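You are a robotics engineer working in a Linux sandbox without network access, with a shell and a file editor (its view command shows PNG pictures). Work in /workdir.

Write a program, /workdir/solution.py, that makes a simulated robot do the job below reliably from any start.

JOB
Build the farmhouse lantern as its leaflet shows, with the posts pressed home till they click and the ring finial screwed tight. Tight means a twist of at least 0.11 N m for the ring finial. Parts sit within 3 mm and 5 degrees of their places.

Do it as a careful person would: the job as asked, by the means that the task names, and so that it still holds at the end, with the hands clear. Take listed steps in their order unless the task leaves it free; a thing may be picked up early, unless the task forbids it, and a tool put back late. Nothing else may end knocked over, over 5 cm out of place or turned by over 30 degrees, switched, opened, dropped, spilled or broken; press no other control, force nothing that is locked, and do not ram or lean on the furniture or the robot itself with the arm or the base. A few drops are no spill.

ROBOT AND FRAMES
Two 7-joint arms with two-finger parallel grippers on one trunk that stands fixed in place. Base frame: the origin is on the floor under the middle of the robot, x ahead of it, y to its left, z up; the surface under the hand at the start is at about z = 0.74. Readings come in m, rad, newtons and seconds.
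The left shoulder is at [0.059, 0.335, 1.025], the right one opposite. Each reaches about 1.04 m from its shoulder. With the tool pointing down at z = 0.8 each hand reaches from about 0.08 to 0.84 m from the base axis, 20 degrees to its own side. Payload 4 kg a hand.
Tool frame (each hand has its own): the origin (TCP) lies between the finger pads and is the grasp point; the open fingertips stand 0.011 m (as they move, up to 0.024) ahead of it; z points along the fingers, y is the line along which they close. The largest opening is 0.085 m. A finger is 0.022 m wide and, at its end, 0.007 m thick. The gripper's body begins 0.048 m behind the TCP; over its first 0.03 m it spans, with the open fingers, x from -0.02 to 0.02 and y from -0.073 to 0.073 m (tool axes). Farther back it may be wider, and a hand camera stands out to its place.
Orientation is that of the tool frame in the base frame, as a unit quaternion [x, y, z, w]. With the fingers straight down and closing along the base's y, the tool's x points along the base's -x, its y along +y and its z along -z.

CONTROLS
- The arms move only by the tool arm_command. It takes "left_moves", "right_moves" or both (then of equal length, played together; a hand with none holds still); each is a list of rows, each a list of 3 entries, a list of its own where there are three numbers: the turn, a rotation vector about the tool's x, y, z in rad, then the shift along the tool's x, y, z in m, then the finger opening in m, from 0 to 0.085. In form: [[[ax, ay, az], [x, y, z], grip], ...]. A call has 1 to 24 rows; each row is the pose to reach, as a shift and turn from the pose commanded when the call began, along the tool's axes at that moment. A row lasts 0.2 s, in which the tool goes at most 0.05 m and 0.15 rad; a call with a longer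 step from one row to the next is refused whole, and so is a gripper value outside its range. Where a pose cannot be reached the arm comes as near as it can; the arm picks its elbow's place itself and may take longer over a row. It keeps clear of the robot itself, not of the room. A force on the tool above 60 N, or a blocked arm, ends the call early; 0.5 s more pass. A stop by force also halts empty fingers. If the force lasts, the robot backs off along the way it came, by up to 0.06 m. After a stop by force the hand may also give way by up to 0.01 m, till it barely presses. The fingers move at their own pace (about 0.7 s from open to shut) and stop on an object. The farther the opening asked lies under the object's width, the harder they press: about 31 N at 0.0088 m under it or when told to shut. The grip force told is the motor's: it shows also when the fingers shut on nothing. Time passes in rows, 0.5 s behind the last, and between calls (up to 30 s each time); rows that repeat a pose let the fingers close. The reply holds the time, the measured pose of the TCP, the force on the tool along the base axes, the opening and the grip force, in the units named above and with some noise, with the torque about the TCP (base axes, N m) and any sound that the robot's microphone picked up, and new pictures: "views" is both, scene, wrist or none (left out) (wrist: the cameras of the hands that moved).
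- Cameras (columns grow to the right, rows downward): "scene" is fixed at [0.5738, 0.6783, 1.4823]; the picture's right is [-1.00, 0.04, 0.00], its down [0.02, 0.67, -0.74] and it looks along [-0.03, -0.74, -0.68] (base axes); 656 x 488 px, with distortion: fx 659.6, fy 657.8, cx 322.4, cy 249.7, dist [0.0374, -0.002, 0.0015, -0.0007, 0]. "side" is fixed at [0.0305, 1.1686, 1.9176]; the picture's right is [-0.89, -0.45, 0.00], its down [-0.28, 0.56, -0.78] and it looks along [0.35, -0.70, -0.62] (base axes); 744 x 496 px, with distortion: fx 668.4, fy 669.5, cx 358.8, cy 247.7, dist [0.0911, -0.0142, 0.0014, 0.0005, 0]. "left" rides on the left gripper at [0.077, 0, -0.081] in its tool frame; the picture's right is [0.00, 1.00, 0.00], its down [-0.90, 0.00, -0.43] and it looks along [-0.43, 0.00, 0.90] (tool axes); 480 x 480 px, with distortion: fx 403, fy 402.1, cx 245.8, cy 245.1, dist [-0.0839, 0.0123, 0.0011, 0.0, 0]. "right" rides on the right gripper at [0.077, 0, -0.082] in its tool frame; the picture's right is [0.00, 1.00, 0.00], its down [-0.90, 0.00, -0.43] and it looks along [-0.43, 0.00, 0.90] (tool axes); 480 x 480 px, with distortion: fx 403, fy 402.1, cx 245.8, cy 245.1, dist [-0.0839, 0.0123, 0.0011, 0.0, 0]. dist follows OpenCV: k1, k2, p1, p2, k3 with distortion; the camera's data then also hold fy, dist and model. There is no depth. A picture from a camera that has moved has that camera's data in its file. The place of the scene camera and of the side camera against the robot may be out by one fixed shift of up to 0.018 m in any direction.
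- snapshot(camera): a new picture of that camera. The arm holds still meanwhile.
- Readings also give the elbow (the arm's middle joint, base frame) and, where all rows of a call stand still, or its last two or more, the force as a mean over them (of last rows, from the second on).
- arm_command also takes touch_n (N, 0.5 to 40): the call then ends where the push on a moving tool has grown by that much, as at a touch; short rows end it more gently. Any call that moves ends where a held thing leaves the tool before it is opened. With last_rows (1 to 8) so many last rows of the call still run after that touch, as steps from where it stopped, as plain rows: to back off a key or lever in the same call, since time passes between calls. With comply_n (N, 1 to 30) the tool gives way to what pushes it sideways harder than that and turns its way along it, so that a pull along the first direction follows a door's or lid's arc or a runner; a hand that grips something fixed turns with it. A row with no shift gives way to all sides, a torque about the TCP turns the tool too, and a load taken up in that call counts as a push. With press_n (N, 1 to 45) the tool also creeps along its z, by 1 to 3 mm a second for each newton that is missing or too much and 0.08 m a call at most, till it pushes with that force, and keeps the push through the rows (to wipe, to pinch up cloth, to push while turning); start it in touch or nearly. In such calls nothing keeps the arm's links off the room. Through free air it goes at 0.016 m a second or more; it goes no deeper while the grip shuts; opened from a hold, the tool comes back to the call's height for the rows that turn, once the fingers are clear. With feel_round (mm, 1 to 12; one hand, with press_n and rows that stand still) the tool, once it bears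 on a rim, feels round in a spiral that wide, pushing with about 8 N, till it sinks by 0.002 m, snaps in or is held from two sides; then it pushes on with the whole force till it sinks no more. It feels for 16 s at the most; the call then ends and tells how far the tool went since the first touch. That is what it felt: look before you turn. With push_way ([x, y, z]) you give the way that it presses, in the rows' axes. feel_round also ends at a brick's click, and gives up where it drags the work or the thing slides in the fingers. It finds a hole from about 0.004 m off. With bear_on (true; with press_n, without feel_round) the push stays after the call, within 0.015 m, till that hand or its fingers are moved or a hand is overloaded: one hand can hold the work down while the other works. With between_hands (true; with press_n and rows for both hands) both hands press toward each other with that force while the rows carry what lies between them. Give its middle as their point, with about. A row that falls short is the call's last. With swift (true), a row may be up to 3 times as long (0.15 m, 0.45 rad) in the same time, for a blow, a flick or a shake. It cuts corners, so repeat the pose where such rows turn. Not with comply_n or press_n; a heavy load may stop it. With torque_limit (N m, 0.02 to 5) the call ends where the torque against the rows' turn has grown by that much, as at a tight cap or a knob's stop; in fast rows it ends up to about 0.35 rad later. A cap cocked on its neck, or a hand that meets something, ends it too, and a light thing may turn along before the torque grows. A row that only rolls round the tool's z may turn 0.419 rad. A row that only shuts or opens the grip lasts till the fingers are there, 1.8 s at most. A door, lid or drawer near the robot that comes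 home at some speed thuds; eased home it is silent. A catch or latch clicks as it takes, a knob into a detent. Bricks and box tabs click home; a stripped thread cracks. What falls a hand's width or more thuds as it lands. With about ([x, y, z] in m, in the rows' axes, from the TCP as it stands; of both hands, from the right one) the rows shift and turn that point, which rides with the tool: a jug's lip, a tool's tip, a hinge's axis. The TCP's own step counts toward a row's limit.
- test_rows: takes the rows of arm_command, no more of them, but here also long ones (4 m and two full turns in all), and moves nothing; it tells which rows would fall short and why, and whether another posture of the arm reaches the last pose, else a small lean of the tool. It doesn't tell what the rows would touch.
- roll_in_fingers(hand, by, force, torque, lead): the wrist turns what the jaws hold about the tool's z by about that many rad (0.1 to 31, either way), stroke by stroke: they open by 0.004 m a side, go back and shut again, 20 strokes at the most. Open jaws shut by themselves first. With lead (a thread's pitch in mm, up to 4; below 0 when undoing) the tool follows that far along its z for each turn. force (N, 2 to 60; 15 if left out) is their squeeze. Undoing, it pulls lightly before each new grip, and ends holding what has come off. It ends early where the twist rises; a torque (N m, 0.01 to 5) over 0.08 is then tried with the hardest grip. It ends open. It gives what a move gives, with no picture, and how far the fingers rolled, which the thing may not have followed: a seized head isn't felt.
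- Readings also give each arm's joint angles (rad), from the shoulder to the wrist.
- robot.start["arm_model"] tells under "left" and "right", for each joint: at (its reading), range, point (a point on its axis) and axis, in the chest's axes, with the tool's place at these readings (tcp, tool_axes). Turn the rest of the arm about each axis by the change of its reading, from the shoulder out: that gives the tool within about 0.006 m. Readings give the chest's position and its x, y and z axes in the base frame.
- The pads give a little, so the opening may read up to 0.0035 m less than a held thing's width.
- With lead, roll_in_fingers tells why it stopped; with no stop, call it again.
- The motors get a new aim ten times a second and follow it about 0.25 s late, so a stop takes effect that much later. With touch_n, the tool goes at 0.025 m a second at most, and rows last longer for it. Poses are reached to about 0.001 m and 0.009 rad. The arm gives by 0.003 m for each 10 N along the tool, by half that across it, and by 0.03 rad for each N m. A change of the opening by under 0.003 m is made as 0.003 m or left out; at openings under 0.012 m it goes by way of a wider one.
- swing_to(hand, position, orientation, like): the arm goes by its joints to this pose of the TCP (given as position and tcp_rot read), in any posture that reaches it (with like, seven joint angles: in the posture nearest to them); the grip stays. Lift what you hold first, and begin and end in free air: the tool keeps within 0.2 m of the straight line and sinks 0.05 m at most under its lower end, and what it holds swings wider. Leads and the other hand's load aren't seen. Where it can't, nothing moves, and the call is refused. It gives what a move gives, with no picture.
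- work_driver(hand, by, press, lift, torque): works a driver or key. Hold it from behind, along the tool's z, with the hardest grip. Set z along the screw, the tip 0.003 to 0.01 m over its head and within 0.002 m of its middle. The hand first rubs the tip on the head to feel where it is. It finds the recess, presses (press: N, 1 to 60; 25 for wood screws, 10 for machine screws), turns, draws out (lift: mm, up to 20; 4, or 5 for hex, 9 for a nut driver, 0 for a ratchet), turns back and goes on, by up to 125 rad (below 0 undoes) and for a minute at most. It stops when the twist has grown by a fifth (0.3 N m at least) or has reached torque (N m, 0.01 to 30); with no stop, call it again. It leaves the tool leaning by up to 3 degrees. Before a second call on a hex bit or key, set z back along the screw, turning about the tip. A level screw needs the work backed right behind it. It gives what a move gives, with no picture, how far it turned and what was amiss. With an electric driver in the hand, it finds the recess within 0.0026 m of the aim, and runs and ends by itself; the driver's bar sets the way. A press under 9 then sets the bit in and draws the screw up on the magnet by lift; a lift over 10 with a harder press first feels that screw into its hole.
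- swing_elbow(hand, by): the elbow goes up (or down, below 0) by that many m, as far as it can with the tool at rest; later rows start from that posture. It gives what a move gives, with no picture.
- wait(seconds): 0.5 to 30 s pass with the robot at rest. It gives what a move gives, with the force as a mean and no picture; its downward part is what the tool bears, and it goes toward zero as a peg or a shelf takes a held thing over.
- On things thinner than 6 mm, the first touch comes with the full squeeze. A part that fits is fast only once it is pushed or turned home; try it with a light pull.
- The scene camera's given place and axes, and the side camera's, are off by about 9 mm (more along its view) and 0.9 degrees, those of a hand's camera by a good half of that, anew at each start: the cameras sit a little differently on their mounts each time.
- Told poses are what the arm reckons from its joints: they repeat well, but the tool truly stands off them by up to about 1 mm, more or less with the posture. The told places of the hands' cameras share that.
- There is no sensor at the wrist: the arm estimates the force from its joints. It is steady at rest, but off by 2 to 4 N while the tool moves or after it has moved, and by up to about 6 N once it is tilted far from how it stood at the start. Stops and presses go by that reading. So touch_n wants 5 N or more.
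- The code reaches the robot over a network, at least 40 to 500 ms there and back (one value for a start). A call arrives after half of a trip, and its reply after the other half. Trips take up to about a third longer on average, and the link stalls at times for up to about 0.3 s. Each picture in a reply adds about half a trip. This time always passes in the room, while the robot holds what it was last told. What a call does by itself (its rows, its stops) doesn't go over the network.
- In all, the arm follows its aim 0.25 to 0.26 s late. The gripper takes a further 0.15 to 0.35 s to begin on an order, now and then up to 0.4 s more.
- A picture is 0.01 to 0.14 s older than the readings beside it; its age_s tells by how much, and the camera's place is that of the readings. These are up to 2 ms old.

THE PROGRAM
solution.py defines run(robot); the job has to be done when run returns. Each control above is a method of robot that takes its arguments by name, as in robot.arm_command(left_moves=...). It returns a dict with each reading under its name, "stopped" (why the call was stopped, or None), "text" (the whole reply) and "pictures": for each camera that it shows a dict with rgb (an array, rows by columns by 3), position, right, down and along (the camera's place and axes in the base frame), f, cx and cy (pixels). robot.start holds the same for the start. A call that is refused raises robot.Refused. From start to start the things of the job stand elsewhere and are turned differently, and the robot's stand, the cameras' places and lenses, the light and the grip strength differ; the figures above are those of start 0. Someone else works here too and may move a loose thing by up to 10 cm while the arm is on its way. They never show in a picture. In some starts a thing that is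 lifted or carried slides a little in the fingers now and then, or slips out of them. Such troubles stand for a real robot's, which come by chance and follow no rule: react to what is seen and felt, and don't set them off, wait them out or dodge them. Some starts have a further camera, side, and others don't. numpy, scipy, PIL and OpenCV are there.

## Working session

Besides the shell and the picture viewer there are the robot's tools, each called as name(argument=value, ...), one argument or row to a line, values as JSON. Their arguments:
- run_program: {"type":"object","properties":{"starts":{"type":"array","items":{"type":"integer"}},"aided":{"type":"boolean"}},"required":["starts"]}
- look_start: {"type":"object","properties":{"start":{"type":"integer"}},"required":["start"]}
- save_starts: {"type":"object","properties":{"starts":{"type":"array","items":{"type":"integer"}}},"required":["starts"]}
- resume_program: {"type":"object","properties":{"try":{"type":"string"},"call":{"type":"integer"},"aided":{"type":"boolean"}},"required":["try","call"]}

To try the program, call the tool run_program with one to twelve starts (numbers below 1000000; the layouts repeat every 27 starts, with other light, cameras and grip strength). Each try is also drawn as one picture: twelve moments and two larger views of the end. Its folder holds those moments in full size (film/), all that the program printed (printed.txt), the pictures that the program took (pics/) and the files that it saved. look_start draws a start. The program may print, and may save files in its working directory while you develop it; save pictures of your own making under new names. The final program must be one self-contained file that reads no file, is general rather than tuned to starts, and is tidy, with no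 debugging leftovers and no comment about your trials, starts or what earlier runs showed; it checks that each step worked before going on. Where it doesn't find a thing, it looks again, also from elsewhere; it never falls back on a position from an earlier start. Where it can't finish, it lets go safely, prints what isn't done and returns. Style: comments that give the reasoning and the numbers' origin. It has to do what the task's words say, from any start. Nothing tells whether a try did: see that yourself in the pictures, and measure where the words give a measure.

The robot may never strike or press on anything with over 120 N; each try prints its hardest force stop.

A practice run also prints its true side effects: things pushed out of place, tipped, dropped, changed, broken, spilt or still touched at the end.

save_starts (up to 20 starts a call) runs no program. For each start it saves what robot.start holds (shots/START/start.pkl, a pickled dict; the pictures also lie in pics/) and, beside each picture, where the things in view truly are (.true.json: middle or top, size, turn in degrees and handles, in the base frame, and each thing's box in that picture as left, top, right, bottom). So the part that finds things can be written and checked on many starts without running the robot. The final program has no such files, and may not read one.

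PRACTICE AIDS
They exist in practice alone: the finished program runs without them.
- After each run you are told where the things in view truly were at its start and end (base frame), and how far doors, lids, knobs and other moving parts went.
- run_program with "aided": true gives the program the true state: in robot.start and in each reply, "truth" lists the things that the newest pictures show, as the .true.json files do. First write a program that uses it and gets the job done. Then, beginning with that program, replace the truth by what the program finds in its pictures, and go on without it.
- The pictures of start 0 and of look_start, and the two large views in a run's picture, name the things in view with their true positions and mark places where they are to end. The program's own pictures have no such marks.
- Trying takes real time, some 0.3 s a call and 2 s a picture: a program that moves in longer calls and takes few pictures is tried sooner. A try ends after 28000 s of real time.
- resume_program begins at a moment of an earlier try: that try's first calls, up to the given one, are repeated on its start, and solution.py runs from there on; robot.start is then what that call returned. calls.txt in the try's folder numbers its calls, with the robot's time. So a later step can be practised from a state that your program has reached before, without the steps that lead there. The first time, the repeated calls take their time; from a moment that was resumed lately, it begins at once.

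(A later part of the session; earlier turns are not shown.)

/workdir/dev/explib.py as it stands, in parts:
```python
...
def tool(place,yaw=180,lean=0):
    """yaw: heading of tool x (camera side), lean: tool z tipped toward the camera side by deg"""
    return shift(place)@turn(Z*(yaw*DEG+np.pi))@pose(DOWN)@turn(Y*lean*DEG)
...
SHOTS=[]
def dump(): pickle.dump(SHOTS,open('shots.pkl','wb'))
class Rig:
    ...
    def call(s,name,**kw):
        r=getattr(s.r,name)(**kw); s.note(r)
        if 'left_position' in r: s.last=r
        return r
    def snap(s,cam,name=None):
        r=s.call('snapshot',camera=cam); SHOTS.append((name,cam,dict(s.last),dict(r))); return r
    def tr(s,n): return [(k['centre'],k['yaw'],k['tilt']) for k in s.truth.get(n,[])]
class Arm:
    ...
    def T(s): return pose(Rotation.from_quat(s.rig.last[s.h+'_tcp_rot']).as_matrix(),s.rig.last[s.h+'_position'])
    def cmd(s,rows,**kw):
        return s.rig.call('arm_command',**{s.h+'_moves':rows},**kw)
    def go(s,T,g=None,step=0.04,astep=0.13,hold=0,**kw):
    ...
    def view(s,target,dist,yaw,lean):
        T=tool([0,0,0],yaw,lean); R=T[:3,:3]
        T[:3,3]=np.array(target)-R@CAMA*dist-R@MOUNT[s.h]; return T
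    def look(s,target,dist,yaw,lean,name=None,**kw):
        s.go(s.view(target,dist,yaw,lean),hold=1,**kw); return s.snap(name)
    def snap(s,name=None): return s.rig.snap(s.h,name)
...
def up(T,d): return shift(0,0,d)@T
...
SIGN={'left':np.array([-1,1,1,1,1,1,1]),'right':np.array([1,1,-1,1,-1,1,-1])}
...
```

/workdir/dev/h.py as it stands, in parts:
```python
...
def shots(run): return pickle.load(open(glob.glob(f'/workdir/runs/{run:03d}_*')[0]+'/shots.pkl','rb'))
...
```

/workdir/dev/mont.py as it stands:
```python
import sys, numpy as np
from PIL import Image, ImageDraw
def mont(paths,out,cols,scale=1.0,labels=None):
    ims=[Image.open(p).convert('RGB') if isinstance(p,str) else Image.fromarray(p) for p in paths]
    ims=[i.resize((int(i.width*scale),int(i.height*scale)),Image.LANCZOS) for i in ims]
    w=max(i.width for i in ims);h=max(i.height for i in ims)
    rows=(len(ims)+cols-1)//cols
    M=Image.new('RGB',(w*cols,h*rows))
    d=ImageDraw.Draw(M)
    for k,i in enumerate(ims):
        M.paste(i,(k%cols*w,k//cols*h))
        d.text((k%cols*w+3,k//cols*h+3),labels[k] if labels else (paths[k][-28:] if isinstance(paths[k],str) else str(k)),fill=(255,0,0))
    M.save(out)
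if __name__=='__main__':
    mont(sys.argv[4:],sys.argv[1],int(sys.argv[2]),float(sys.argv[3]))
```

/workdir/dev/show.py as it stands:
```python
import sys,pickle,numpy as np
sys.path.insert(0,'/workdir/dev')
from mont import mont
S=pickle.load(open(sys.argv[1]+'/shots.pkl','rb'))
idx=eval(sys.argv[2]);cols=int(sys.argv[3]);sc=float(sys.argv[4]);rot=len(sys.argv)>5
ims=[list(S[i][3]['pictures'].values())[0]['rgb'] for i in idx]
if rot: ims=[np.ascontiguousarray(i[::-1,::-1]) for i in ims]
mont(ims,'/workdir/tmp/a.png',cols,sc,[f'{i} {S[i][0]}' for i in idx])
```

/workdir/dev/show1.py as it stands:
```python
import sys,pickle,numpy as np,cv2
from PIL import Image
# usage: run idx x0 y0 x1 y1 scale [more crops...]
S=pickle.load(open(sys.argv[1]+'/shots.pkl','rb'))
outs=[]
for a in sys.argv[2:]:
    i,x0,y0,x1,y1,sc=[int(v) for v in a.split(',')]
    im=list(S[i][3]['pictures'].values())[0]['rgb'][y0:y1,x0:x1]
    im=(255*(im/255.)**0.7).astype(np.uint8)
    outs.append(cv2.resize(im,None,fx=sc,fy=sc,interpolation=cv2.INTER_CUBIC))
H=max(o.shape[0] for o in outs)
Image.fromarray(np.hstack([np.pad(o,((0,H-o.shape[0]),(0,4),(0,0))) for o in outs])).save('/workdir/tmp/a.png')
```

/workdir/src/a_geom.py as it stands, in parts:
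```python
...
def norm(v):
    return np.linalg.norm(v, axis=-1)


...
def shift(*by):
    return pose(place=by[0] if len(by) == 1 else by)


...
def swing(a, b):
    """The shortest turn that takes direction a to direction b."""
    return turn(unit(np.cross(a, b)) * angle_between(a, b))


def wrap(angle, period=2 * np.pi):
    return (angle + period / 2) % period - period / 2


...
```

```bash
cd /workdir; which gcc g++ cc clang tcc; python3 -c "import numba" ; python3 - <<'E'
import pickle,collections
L=pickle.load(open('dev/layouts.pkl','rb'))
print({s:tuple(L[s]['lantern base'][0]['centre'][:2]) for s in L})
for s in range(0,27,3):
    st=pickle.load(open(f'shots/{s}/start.pkl','rb'))
    print(s,st['left_position'],st['right_position'],st['left_tcp_rot'],st['right_tcp_rot'],st['left_joint angles'],st['right_joint angles'])
print(st['arm_model']['left'])
E
cat src/a_geom.py dev/explib.py > solution.py; cat >> solution.py <<'E'
def run(robot):
    G=Rig(robot);L,R=G.L,G.R
    for h in('left','right'): SHOTS.append(('start',h,dict(robot.start),{'pictures':{h:robot.start['pictures'][h]},'truth':robot.start['truth']}))
    for A in(L,R):
        q=G.last[A.h+'_joint angles'][6]*SIGN[A.h][6]
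        print('q7',q)
    def roll(A):
        q=G.last[A.h+'_joint angles'][6]*SIGN[A.h][6]
        return [[[0,0,-np.sign(q)*np.pi*j/8],[0,0,0],0.085] for j in range(1,9)]
    G.call('arm_command',left_moves=roll(L),right_moves=roll(R));print(G.last['left_joint angles'],G.last['right_joint angles'],G.last['t'])
    L.swing(L.view([0.62,0.25,0.75],0.45,0,25));L.snap('survey')
    R.swing(R.view([0.62,-0.1,0.75],0.45,0,25));R.snap('survey')
    B=np.array(G.tr('lantern base')[0][0])+[0,0,0.012]
    R.look(B,0.27,70,55,'cal');R.look(B,0.27,-30,5,'cal')
    R.look(B+[0.02,-0.34,-0.02],0.45,0,25,'survey')
    L.look(B,0.27,-70,55,'cal');L.look(B,0.3,10,15,'cal')
    L.look(B+[0.0,0.25,-0.02],0.45,0,25,'survey')
    def near(n,p): return min(G.tr(n),key=lambda k:norm(np.array(k[0])-p))
    def odd(r): return [l[:150] for l in r['text'].split('\n') if not l.startswith(('left_','right_','chest','t:','left joints','right joints','truth','hardest','stops so far')) and 'picture' not in l and '.png' not in l]
    def test(A,n,p,off,yaw,lean,op,high,way):
        c=np.array(near(n,p)[0]);T=tool(c+off,yaw,lean)
        A.g=op;A.go(up(T,0.12 if high<0.15 else 0.06));A.snap('pre '+n);c2=np.array(near(n,c)[0])
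        if norm(c2-c)>0.003: print('!!MOVED early',n,c,near(n,c),G.last['t']);c=c2;T=tool(c+off,yaw,lean);A.go(up(T,0.07))
        A.go(T);A.snap('at '+n);c2=np.array(near(n,c)[0])
        if norm(c2-c)>0.003: print('!!MOVED late',n,c,near(n,c),G.last['t']);A.go(up(T,0.2));return
        A.g=0.0;A.cmd([[[0,0,0],[0,0,0],0.0]])
        out=[]
        for Q in(up(T,high),shift(way)@up(T,high),up(T,0.03)):
            r=A.go(Q);A.snap('held '+n);k=near(n,A.T[:3,3]-off)
            out.append((np.round((k[0]+off-A.T[:3,3])*1000).tolist(),k[2],r[A.h+'_opening'],odd(r) or ''))
            if r['stopped']: print('!!LOST',n,k,r['t'],A.T[:3,3]);break
        print(n,out)
        if not r['stopped']: A.go(up(T,0.002))
        A.g=op;A.cmd([[[0,0,0],[0,0,0],op]]);A.go(up(A.T,0.07 if high>0.15 else 0.2))
    test(L,'corner post',B+[-0.085,0.19,0.05],np.array([0,0,0.055]),0,15,0.04,0.16,[-0.1,-0.1,0])
    test(L,'cross panel',B+[-0.085,0.32,0.05],np.array([0,0,0.068]),-90,10,0.035,0.16,[-0.1,-0.1,0])
    L.go(tool([0.45,0.3,1.05],0,10))
    test(R,'candle holder',B,np.array([0,0,0.022]),0,5,0.08,0.12,[-0.1,0.1,0.05])
    test(R,'pillar candle',B,np.array([0,0,0.03]),0,15,0.075,0.12,[-0.1,0.1,0.05])
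    k=G.tr('lantern roof')[0]
    test(R,'lantern roof',B,np.array([0,0,0.032]),wrap(k[1],90),5,0.07,0.12,[0,0.15,0.05])
    dump()
E
```

```text
which: no gcc in (/usr/local/sbin:/usr/local/bin:/usr/sbin:/usr/bin:/sbin:/bin)
which: no g++ in (/usr/local/sbin:/usr/local/bin:/usr/sbin:/usr/bin:/sbin:/bin)
which: no cc in (/usr/local/sbin:/usr/local/bin:/usr/sbin:/usr/bin:/sbin:/bin)
which: no clang in (/usr/local/sbin:/usr/local/bin:/usr/sbin:/usr/bin:/sbin:/bin)
which: no tcc in (/usr/local/sbin:/usr/local/bin:/usr/sbin:/usr/bin:/sbin:/bin)
Traceback (most recent call last):
  File "<string>", line 1, in <module>
    import numba
ModuleNotFoundError: No module named 'numba'
Traceback (most recent call last):
  File "<stdin>", line 3, in <module>
KeyError: 'lantern base'
```

run_program(
  starts=[100,101,102,103],
  aided=true,
)

```text
start 100: the program ran to its end; ended at 125 s after 89 calls; force stops 0; side effects: none; picture: runs/016_start100/film.png
truly, at the start (base frame, m): candle holder middle [0.537, -0.203, 0.762], turned -72.0 degrees; boxwood candle ring middle [0.63, -0.155, 0.757], turned -90.0 degrees; pillar candle middle [0.729, 0.015, 0.788], turned 147.0 degrees; cross panel middle [0.525, 0.355, 0.813], turned -90.0 degrees; cross panel middle [0.59, 0.355, 0.813], turned -90.0 degrees; cross panel middle [0.655, 0.355, 0.813], turned -90.0 degrees; cross panel middle [0.72, 0.355, 0.813], turned -90.0 degrees; top frame middle [0.781, -0.281, 0.757], turned -85.0 degrees; lantern roof middle [0.502, -0.372, 0.79], turned -111.0 degrees; roof disc middle [0.505, 0.153, 0.762], turned -90.0 degrees; corner post middle [0.525, 0.225, 0.83], turned -90.0 degrees; corner post middle [0.59, 0.225, 0.83], turned -90.0 degrees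; corner post middle [0.655, 0.225, 0.83], turned -90.0 degrees; corner post middle [0.72, 0.225, 0.83], turned -90.0 degrees; ring finial middle [0.497, -0.031, 0.756], turned -76.0 degrees; lantern base middle [0.61, 0.035, 0.761], turned -90.0 degrees
truly, at the end (base frame, m): candle holder middle [0.536, -0.203, 0.762], turned -73.0 degrees; boxwood candle ring middle [0.63, -0.155, 0.757], turned -90.0 degrees; pillar candle middle [0.729, 0.016, 0.788], turned 147.0 degrees; cross panel middle [0.525, 0.357, 0.813], turned -90.0 degrees; cross panel middle [0.59, 0.355, 0.813], turned -90.0 degrees; cross panel middle [0.655, 0.355, 0.813], turned -90.0 degrees; cross panel middle [0.72, 0.355, 0.813], turned -90.0 degrees; top frame middle [0.781, -0.281, 0.757], turned -85.0 degrees; lantern roof middle [0.503, -0.373, 0.79], turned -111.0 degrees; roof disc middle [0.505, 0.153, 0.762], turned -90.0 degrees; corner post middle [0.525, 0.226, 0.83], turned -90.0 degrees; corner post middle [0.59, 0.225, 0.83], turned -90.0 degrees; corner post middle [0.655, 0.225, 0.83], turned -90.0 degrees; corner post middle [0.72, 0.225, 0.83], turned -90.0 degrees; ring finial middle [0.497, -0.031, 0.756], turned -76.0 degrees; lantern base middle [0.61, 0.035, 0.761], turned -90.0 degrees
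q7 2.616
q7 -2.342
[0.962, 0.396, 1.239, 1.63, -0.386, 1.384, 0.321] [1.609, 0.782, 1.6, 1.604, -0.784, 1.566, 0.002] 3.2
swing dt 4.0 dq [-0.   -0.    0.01  0.   -0.01  0.    0.01] q [ 0.2   0.23  0.    1.53  0.1   0.95 -0.24] err [-0.1 -0.2 -0.1] [-0.4 -0.6 -0.1]  
swing dt 5.1 dq [-0. -0. -0. -0. -0.  0.  0.] q [ 0.52  0.36  0.    1.35  0.25  1.06 -0.6 ] err [-0.   0.1  0.1] [ 0.4 -0.2 -0.3]  
right STOP stopped in row 18 (right hand): the arm was blocked (upper arm on something outside); the commanded pose is now the measured one
corner post [([0.0, 0.0, -0.0], 0, 0.02, ''), ([-1.0, -0.0, 0.0], 0, 0.02, ''), ([-0.0, -0.0, 0.0], 0, 0.02, '')]
cross panel [([0.0, -1.0, 2.0], 0, 0.0056, ''), ([-0.0, -0.0, 0.0], 0, 0.0056, ''), ([0.0, 0.0, 0.0], 0, 0.0056, '')]
candle holder [([0.0, 1.0, 0.0], 0, 0.054, ''), ([1.0, 0.0, -0.0], 0, 0.054, ''), ([1.0, -0.0, -0.0], 0, 0.054, '')]
pillar candle [([0.0, 0.0, 2.0], 0, 0.0468, ''), ([0.0, 0.0, 2.0], 0, 0.0468, ''), ([0.0, 0.0, 2.0], 0, 0.0468, '')]
['right hand out of reach, approached as far as the arm can: row 5 (row 5: joint 4 at its end (1 is at the shoulder); short by 0.011 m and 0.0 rad)']
lantern roof [([0.0, -0.0, 1.0], 0, 0.032, ''), ([-0.0, 0.0, 1.0], 1, 0.032, ''), ([0.0, 0.0, 1.0], 0, 0.032, '')]

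start 101: the program ran to its end; ended at 106 s after 89 calls; force stops 0; side effects: none; picture: runs/016_start101/film.png
truly, at the start (base frame, m): candle holder middle [0.52, -0.255, 0.762], turned -90.0 degrees; boxwood candle ring middle [0.628, -0.21, 0.757], turned 176.0 degrees; pillar candle middle [0.725, -0.211, 0.788], turned -119.0 degrees; cross panel middle [0.525, 0.255, 0.813], turned -90.0 degrees; cross panel middle [0.59, 0.255, 0.813], turned -90.0 degrees; cross panel middle [0.655, 0.255, 0.813], turned -90.0 degrees; cross panel middle [0.72, 0.255, 0.813], turned -90.0 degrees; top frame middle [0.743, -0.49, 0.757], turned -137.0 degrees; lantern roof middle [0.487, -0.38, 0.79], turned -173.0 degrees; roof disc middle [0.505, 0.053, 0.762], turned -90.0 degrees; corner post middle [0.525, 0.125, 0.83], turned -90.0 degrees; corner post middle [0.59, 0.125, 0.83], turned -90.0 degrees; corner post middle [0.655, 0.125, 0.83], turned -90.0 degrees; corner post middle [0.72, 0.125, 0.83], turned -90.0 degrees; ring finial middle [0.496, -0.163, 0.758], turned -25.0 degrees; lantern base middle [0.61, -0.065, 0.761], turned -90.0 degrees
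truly, at the end (base frame, m): candle holder middle [0.519, -0.255, 0.762], turned -90.0 degrees; boxwood candle ring middle [0.628, -0.21, 0.757], turned 176.0 degrees; pillar candle middle [0.724, -0.211, 0.788], turned -119.0 degrees; cross panel middle [0.525, 0.254, 0.813], turned -90.0 degrees; cross panel middle [0.59, 0.255, 0.813], turned -90.0 degrees; cross panel middle [0.655, 0.255, 0.813], turned -90.0 degrees; cross panel middle [0.72, 0.255, 0.813], turned -90.0 degrees; top frame middle [0.743, -0.49, 0.757], turned -137.0 degrees; lantern roof middle [0.487, -0.379, 0.79], turned -173.0 degrees; roof disc middle [0.505, 0.053, 0.762], turned -90.0 degrees; corner post middle [0.526, 0.125, 0.83], turned -90.0 degrees; corner post middle [0.59, 0.125, 0.83], turned -90.0 degrees; corner post middle [0.655, 0.125, 0.83], turned -90.0 degrees; corner post middle [0.72, 0.125, 0.83], turned -90.0 degrees; ring finial middle [0.496, -0.163, 0.758], turned -25.0 degrees; lantern base middle [0.61, -0.065, 0.761], turned -90.0 degrees
q7 2.777
q7 -2.485
[1.03, 0.583, 1.401, 1.513, -0.578, 1.522, 0.363] [1.054, 0.785, 1.316, 1.335, -0.752, 1.56, 0.168] 3.2
swing dt 4.3 dq [-0.   -0.   -0.    0.   -0.01 -0.01  0.01] q [ 0.2   0.23  0.    1.53  0.1   0.95 -0.24] err [-0.1  0.1  0.1] [-0.3  0.   0.1]  
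swing dt 4.2 dq [ 0. -0.  0.  0.  0. -0. -0.] q [ 0.52  0.36  0.    1.35  0.25  1.06 -0.6 ] err [-0.1  0.2  0.1] [ 0.3 -0.2 -0.2]  
corner post [([1.0, 0.0, -0.0], 0, 0.0201, ''), ([1.0, 0.0, -0.0], 0, 0.0201, ''), ([1.0, 0.0, -0.0], 0, 0.0201, '')]
cross panel [([0.0, -1.0, -1.0], 1, 0.0057, ''), ([-0.0, -0.0, 0.0], 0, 0.0057, ''), ([0.0, -1.0, -0.0], 0, 0.0057, '')]
candle holder [([-0.0, 0.0, -1.0], 0, 0.054, ''), ([0.0, 1.0, -1.0], 0, 0.054, ''), ([0.0, 0.0, -0.0], 0, 0.054, '')]
pillar candle [([1.0, 1.0, -0.0], 0, 0.0464, ''), ([-0.0, 1.0, 0.0], 0, 0.0464, ''), ([0.0, 1.0, 1.0], 0, 0.0464, '')]
lantern roof [([0.0, -0.0, 1.0], 0, 0.0319, ''), ([-0.0, 0.0, -0.0], 0, 0.0319, ''), ([-0.0, -1.0, 0.0], 0, 0.0319, '')]

start 102: the program ran to its end; ended at 115 s after 89 calls; force stops 0; side effects: none; picture: runs/016_start102/film.png
truly, at the start (base frame, m): candle holder middle [0.52, -0.205, 0.762], turned -90.0 degrees; boxwood candle ring middle [0.652, -0.201, 0.757], turned -96.0 degrees; pillar candle middle [0.758, -0.207, 0.788], turned 4.0 degrees; cross panel middle [0.525, 0.305, 0.813], turned -90.0 degrees; cross panel middle [0.59, 0.305, 0.813], turned -90.0 degrees; cross panel middle [0.655, 0.305, 0.813], turned -90.0 degrees; cross panel middle [0.72, 0.305, 0.813], turned -90.0 degrees; top frame middle [0.743, -0.419, 0.759], turned -161.0 degrees; lantern roof middle [0.497, -0.375, 0.79], turned -155.0 degrees; roof disc middle [0.505, 0.103, 0.762], turned -90.0 degrees; corner post middle [0.525, 0.175, 0.83], turned -90.0 degrees; corner post middle [0.59, 0.175, 0.83], turned -90.0 degrees; corner post middle [0.655, 0.175, 0.83], turned -90.0 degrees; corner post middle [0.72, 0.175, 0.83], turned -90.0 degrees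; ring finial middle [0.5, -0.133, 0.776], turned -90.0 degrees; lantern base middle [0.61, -0.015, 0.761], turned -90.0 degrees
truly, at the end (base frame, m): candle holder middle [0.52, -0.205, 0.762], turned -90.0 degrees; boxwood candle ring middle [0.652, -0.201, 0.757], turned -96.0 degrees; pillar candle middle [0.758, -0.207, 0.788], turned 4.0 degrees; cross panel middle [0.465, 0.306, 0.759], turned -90.0 degrees; cross panel middle [0.59, 0.305, 0.813], turned -90.0 degrees; cross panel middle [0.655, 0.305, 0.813], turned -90.0 degrees; cross panel middle [0.72, 0.305, 0.813], turned -90.0 degrees; top frame middle [0.743, -0.419, 0.759], turned -161.0 degrees; lantern roof middle [0.499, -0.374, 0.79], turned -155.0 degrees; roof disc middle [0.505, 0.103, 0.762], turned -90.0 degrees; corner post middle [0.526, 0.175, 0.83], turned -90.0 degrees; corner post middle [0.59, 0.175, 0.83], turned -90.0 degrees; corner post middle [0.655, 0.175, 0.83], turned -90.0 degrees; corner post middle [0.72, 0.175, 0.83], turned -90.0 degrees; ring finial middle [0.5, -0.133, 0.776], turned -90.0 degrees
q7 -2.644
q7 -2.473
[-0.869, 0.586, -1.307, 1.372, 0.565, 1.59, -0.37] [1.29, 0.579, 1.318, 1.381, -0.562, 1.588, -0.033] 3.3
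swing dt 4.0 dq [-0.01  0.   -0.01 -0.   -0.    0.01  0.  ] q [ 0.2   0.23  0.    1.53  0.1   0.95 -0.24] err [ 0.  -0.2 -0. ] [ 0.2  0.2 -0.5]  
swing dt 4.3 dq [ 0.   -0.    0.01  0.   -0.   -0.    0.  ] q [ 0.52  0.36  0.    1.35  0.25  1.06 -0.6 ] err [-0.   0.2  0.1] [ 0.1  0.2 -0.2]  
corner post [([1.0, 0.0, -0.0], 1, 0.0201, ''), ([0.0, -0.0, -1.0], 0, 0.0201, ''), ([1.0, 0.0, -0.0], 1, 0.0201, '')]
cross panel [([-0.0, 0.0, 0.0], 0, 0.0056, ''), ([1.0, 1.0, 1.0], 0, 0.0056, ''), ([0.0, 1.0, -0.0], 0, 0.0056, '')]
candle holder [([0.0, 0.0, -0.0], 1, 0.0541, ''), ([0.0, 1.0, -0.0], 1, 0.0541, ''), ([-1.0, -0.0, -0.0], 0, 0.0541, '')]
pillar candle [([-0.0, 0.0, -2.0], 0, 0.0469, ''), ([-1.0, 1.0, -2.0], 1, 0.0469, ''), ([-1.0, 0.0, -2.0], 1, 0.0469, '')]
lantern roof [([1.0, 0.0, 0.0], 1, 0.032, ''), ([1.0, 1.0, -0.0], 0, 0.032, ''), ([1.0, 0.0, 0.0], 0, 0.032, '')]

start 103: the program ran to its end; ended at 98 s after 75 calls; force stops 0; side effects: none; picture: runs/016_start103/film.png
truly, at the start (base frame, m): candle holder middle [0.503, -0.292, 0.759], turned -109.0 degrees; boxwood candle ring middle [0.68, -0.255, 0.757], turned -90.0 degrees; pillar candle middle [0.78, -0.167, 0.788], turned 89.0 degrees; cross panel middle [0.575, 0.255, 0.813], turned -90.0 degrees; cross panel middle [0.64, 0.255, 0.813], turned -90.0 degrees; cross panel middle [0.705, 0.255, 0.813], turned -90.0 degrees; cross panel middle [0.77, 0.255, 0.813], turned -90.0 degrees; top frame middle [0.783, -0.387, 0.763], turned -89.0 degrees; lantern roof middle [0.576, -0.502, 0.788], turned 3.0 degrees; roof disc middle [0.555, 0.053, 0.762], turned -90.0 degrees; corner post middle [0.575, 0.125, 0.83], turned -90.0 degrees; corner post middle [0.64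, 0.125, 0.83], turned -90.0 degrees; corner post middle [0.705, 0.125, 0.83], turned -90.0 degrees; corner post middle [0.77, 0.125, 0.83], turned -90.0 degrees; ring finial middle [0.592, -0.172, 0.756], turned 151.0 degrees; lantern base middle [0.66, -0.065, 0.761], turned -90.0 degrees
truly, at the end (base frame, m): candle holder middle [0.502, -0.292, 0.759], turned -109.0 degrees; boxwood candle ring middle [0.68, -0.255, 0.757], turned -90.0 degrees; pillar candle middle [0.82, -0.22, 0.773], turned 7.0 degrees; cross panel middle [0.575, 0.265, 0.821], turned -90.0 degrees; cross panel middle [0.64, 0.255, 0.813], turned -90.0 degrees; cross panel middle [0.705, 0.255, 0.813], turned -90.0 degrees; cross panel middle [0.77, 0.255, 0.813], turned -90.0 degrees; top frame middle [0.783, -0.387, 0.763], turned -89.0 degrees; lantern roof middle [0.575, -0.516, 0.787], turned -8.0 degrees; roof disc middle [0.555, 0.053, 0.762], turned -90.0 degrees; corner post middle [0.576, 0.125, 0.83], turned -90.0 degrees; corner post middle [0.64, 0.125, 0.83], turned -90.0 degrees; corner post middle [0.705, 0.125, 0.83], turned -90.0 degrees; corner post middle [0.77, 0.125, 0.83], turned -90.0 degrees; ring finial middle [0.592, -0.172, 0.756], turned 151.0 degrees
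q7 2.697
q7 -2.466
[1.018, 0.525, 1.386, 1.52, -0.517, 1.52, 0.36] [1.077, 0.864, 1.56, 1.485, -0.871, 1.613, 0.419] 3.1
swing dt 4.3 dq [ 0.01  0.    0.01 -0.   -0.    0.01  0.  ] q [ 0.2   0.23  0.    1.53  0.1   0.95 -0.24] err [ 0.2 -0.  -0.1] [ 0.  -0.2 -0.6]  
swing dt 4.9 dq [ 0.01 -0.    0.01  0.   -0.01 -0.    0.  ] q [ 0.52  0.36  0.    1.35  0.25  1.06 -0.6 ] err [-0.  -0.   0.1] [-0.1 -0.1 -0.8]  
corner post [([0.0, -0.0, 0.0], 0, 0.02, ''), ([1.0, 1.0, 0.0], 0, 0.02, ''), ([0.0, -0.0, 1.0], 0, 0.02, '')]
cross panel [([0.0, -1.0, 1.0], 0, 0.0056, ''), ([1.0, -0.0, -0.0], 1, 0.0056, ''), ([0.0, -1.0, -5.0], 3, 0.006, '')]
candle holder [([1.0, 1.0, 0.0], 16, 0.054, ''), ([0.0, -1.0, 0.0], 15, 0.054, ''), ([-1.0, -1.0, 0.0], 15, 0.054, '')]
!!MOVED late pillar candle [ 0.78  -0.167  0.788] ([0.796, -0.184, 0.792], 92.0, 11) 84.8
right STOP stopped in row 3 (right hand): the held thing left the tool; the commanded pose is now the measured one
!!LOST lantern roof ([0.575, -0.516, 0.787], -8.0, 8) 94.1 [ 0.576  -0.5016  0.9381]
lantern roof [([-1.0, -14.0, -119.0], 8, 0.0, ['stopped in row 3 (right hand): the held thing left the tool; the commanded pose is now the measured one'])]
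```

```bash
cd /workdir; for d in runs/01[6-9]*; do echo $d $(stat -c '%y' $d/solution.py $d/printed.txt | cut -c12-19); done
```

```text
runs/016_start100 10:55:45 10:59:03
runs/016_start101 10:55:44 10:58:38
runs/016_start102 10:55:42 10:58:52
runs/016_start103 10:55:46 10:58:29
```

```bash
cd /workdir; python3 - <<'E'
import pickle
S=pickle.load(open('runs/016_start103/shots.pkl','rb'))
for i,s in enumerate(S):
    t=s[3].get('truth'); t=t['things'] if isinstance(t,dict) else t
    n=s[0].split(' ',1)[-1]
    print(i,s[0],s[1],s[2]['t'],s[2][s[1]+'_position'],s[2][s[1]+'_opening'],s[2][s[1]+'_force'],[(k['centre'],k['yaw'],k['tilt']) for k in t if k['name']==n and i>17])
E
python3 dev/show.py runs/016_start103 "list(range(0,10))+list(range(20,len(S)))" 5 0.78
```

```text
0 start left 0.0 [0.4781, 0.259, 1.0576] 0.0852 [0.0, 0.0, 0.0] []
1 start right 0.0 [0.5155, -0.1742, 0.9928] 0.0852 [0.0, 0.0, 0.0] []
2 survey left 7.4 [0.5883, 0.2502, 1.0948] 0.0852 [-0.2, 1.0, -1.1] []
3 survey right 12.3 [0.5887, -0.0999, 1.0937] 0.0852 [0.8, 1.7, -1.0] []
4 cal right 16.6 [0.6231, -0.1683, 0.8977] 0.0852 [1.0, 2.2, -3.3] []
5 cal right 22.3 [0.6812, -0.0774, 0.9374] 0.0852 [-2.0, 0.1, -0.7] []
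6 survey right 25.2 [0.6494, -0.405, 1.0961] 0.0852 [-0.4, 0.5, -2.6] []
7 cal left 29.5 [0.6221, 0.0391, 0.8997] 0.0852 [0.8, 0.0, -1.5] []
8 cal left 34.2 [0.6612, -0.0648, 0.9688] 0.0852 [0.9, 0.5, 0.4] []
9 survey left 36.7 [0.6287, 0.184, 1.0994] 0.0852 [0.1, 0.4, -0.2] []
10 pre corner post left 38.4 [0.5741, 0.1247, 0.9448] 0.0408 [-0.4, 0.9, 0.6] []
11 at corner post left 39.5 [0.5754, 0.1256, 0.8847] 0.0404 [1.0, 0.8, 0.7] []
12 held corner post left 42.6 [0.5749, 0.1253, 1.0449] 0.02 [0.2, 0.1, -1.1] []
13 held corner post left 44.1 [0.4754, 0.0251, 1.045] 0.02 [1.5, 0.7, -0.6] []
14 held corner post left 45.9 [0.5755, 0.1242, 0.9145] 0.02 [1.5, -0.3, 0.2] []
15 pre cross panel left 52.5 [0.5749, 0.2543, 0.9403] 0.0352 [0.9, -0.6, 0.3] []
16 at cross panel left 53.6 [0.5751, 0.2552, 0.8806] 0.0352 [1.0, -0.6, 1.2] []
17 held cross panel left 56.5 [0.5748, 0.2548, 1.0408] 0.0056 [0.7, -0.3, -1.7] []
18 held cross panel left 58.1 [0.4745, 0.1552, 1.0414] 0.0056 [0.9, 0.0, 0.2] [([0.475, 0.155, 0.973], -90.0, 1), ([0.64, 0.255, 0.813], -90.0, 0), ([0.705, 0.255, 0.813], -90.0, 0), ([0.77, 0.255, 0.813], -90.0, 0)]
19 held cross panel left 59.8 [0.5749, 0.2554, 0.9106] 0.006 [0.4, -0.9, 0.3] [([0.575, 0.254, 0.838], -90.0, 3), ([0.64, 0.255, 0.813], -90.0, 0), ([0.705, 0.255, 0.813], -90.0, 0), ([0.77, 0.255, 0.813], -90.0, 0)]
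20 pre candle holder right 68.8 [0.5025, -0.2917, 0.9013] 0.0804 [0.8, -1.5, -0.7] [([0.503, -0.292, 0.759], -109.0, 15)]
21 at candle holder right 70.3 [0.5034, -0.2914, 0.7804] 0.0804 [1.7, -0.6, 0.9] [([0.503, -0.292, 0.759], -109.0, 15)]
22 held candle holder right 73.5 [0.5033, -0.2916, 0.9016] 0.054 [-0.4, -0.5, -2.5] [([0.504, -0.291, 0.88], -110.0, 16)]
23 held candle holder right 75.2 [0.4029, -0.1915, 0.951] 0.054 [-0.5, -0.7, -0.9] [([0.403, -0.192, 0.929], -110.0, 15)]
24 held candle holder right 76.9 [0.5038, -0.2924, 0.8096] 0.054 [-1.0, 0.2, -1.1] [([0.503, -0.293, 0.788], -110.0, 15)]
25 pre pillar candle right 83.1 [0.7804, -0.1651, 0.9384] 0.0748 [-1.0, -1.9, -0.2] [([0.78, -0.167, 0.788], 89.0, 0)]
26 at pillar candle right 84.8 [0.78, -0.1666, 0.8176] 0.0752 [0.0, -0.6, 0.4] [([0.796, -0.184, 0.792], 92.0, 11)]
27 pre lantern roof right 89.7 [0.5747, -0.5004, 0.9408] 0.07 [-1.5, 0.6, -0.8] [([0.576, -0.502, 0.788], 3.0, 10)]
28 at lantern roof right 91.2 [0.5764, -0.503, 0.8206] 0.07 [-0.6, -1.8, -1.1] [([0.576, -0.502, 0.788], 3.0, 10)]
29 held lantern roof right 94.1 [0.576, -0.5016, 0.9381] 0.0 [1.6, -1.5, -0.5] [([0.575, -0.516, 0.787], -8.0, 8)]
```

View /workdir/tmp/a.png

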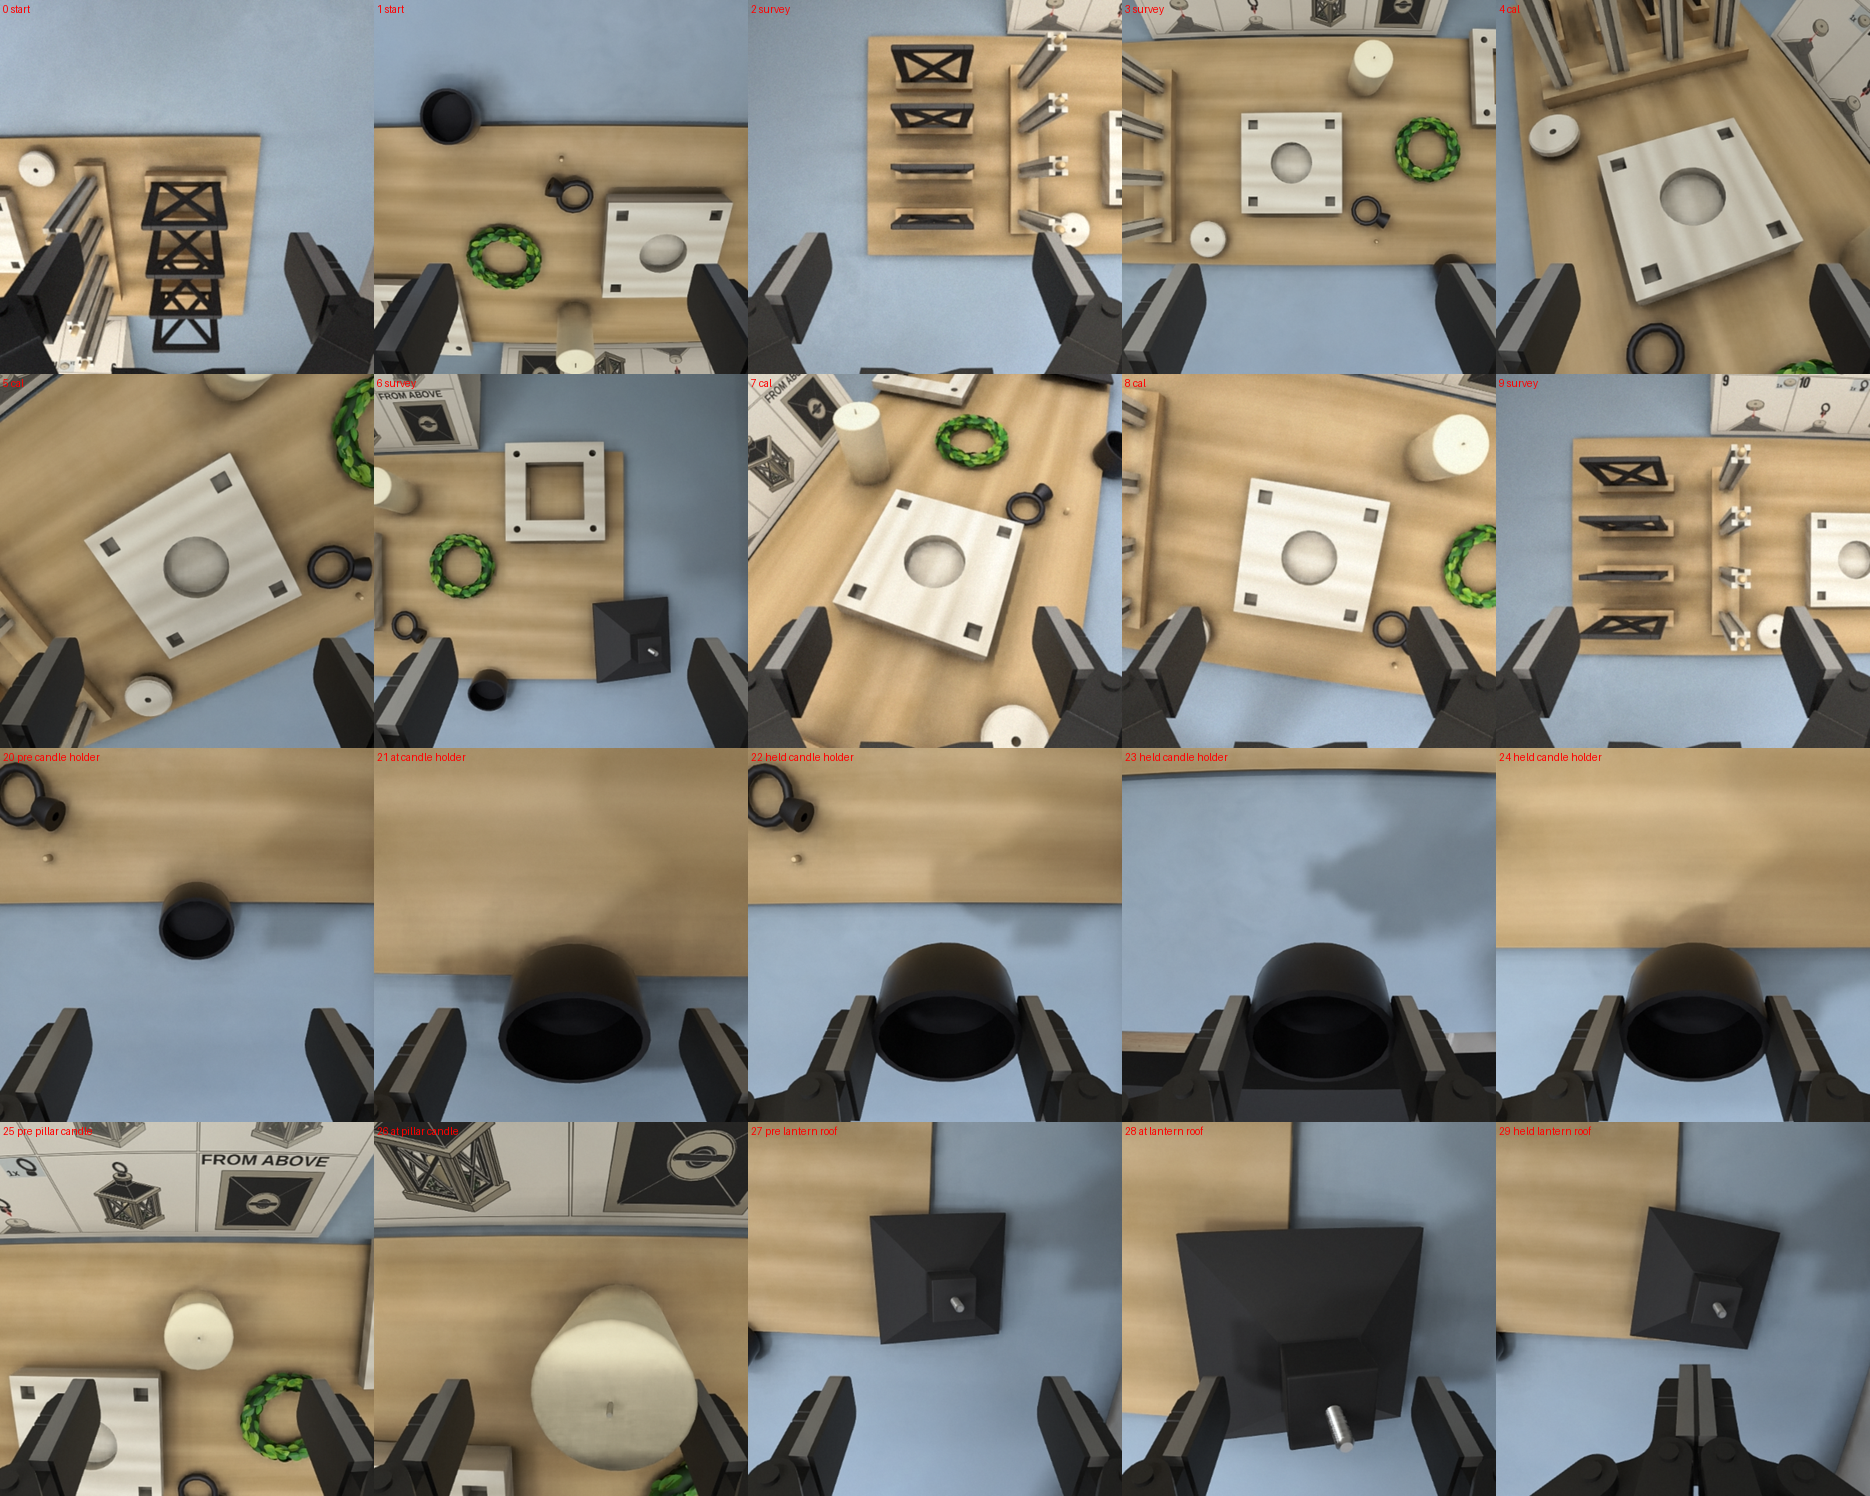

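```bash
cd /workdir; python3 dev/show1.py runs/008_start21 3,150,60,330,330,4 2,170,100,320,400,4 12,150,60,330,330,3; cp tmp/a.png tmp/b.png; python3 dev/show1.py runs/009_start21 8,240,0,420,240,5 18,100,0,400,300,3
```

```text
(no output)
```

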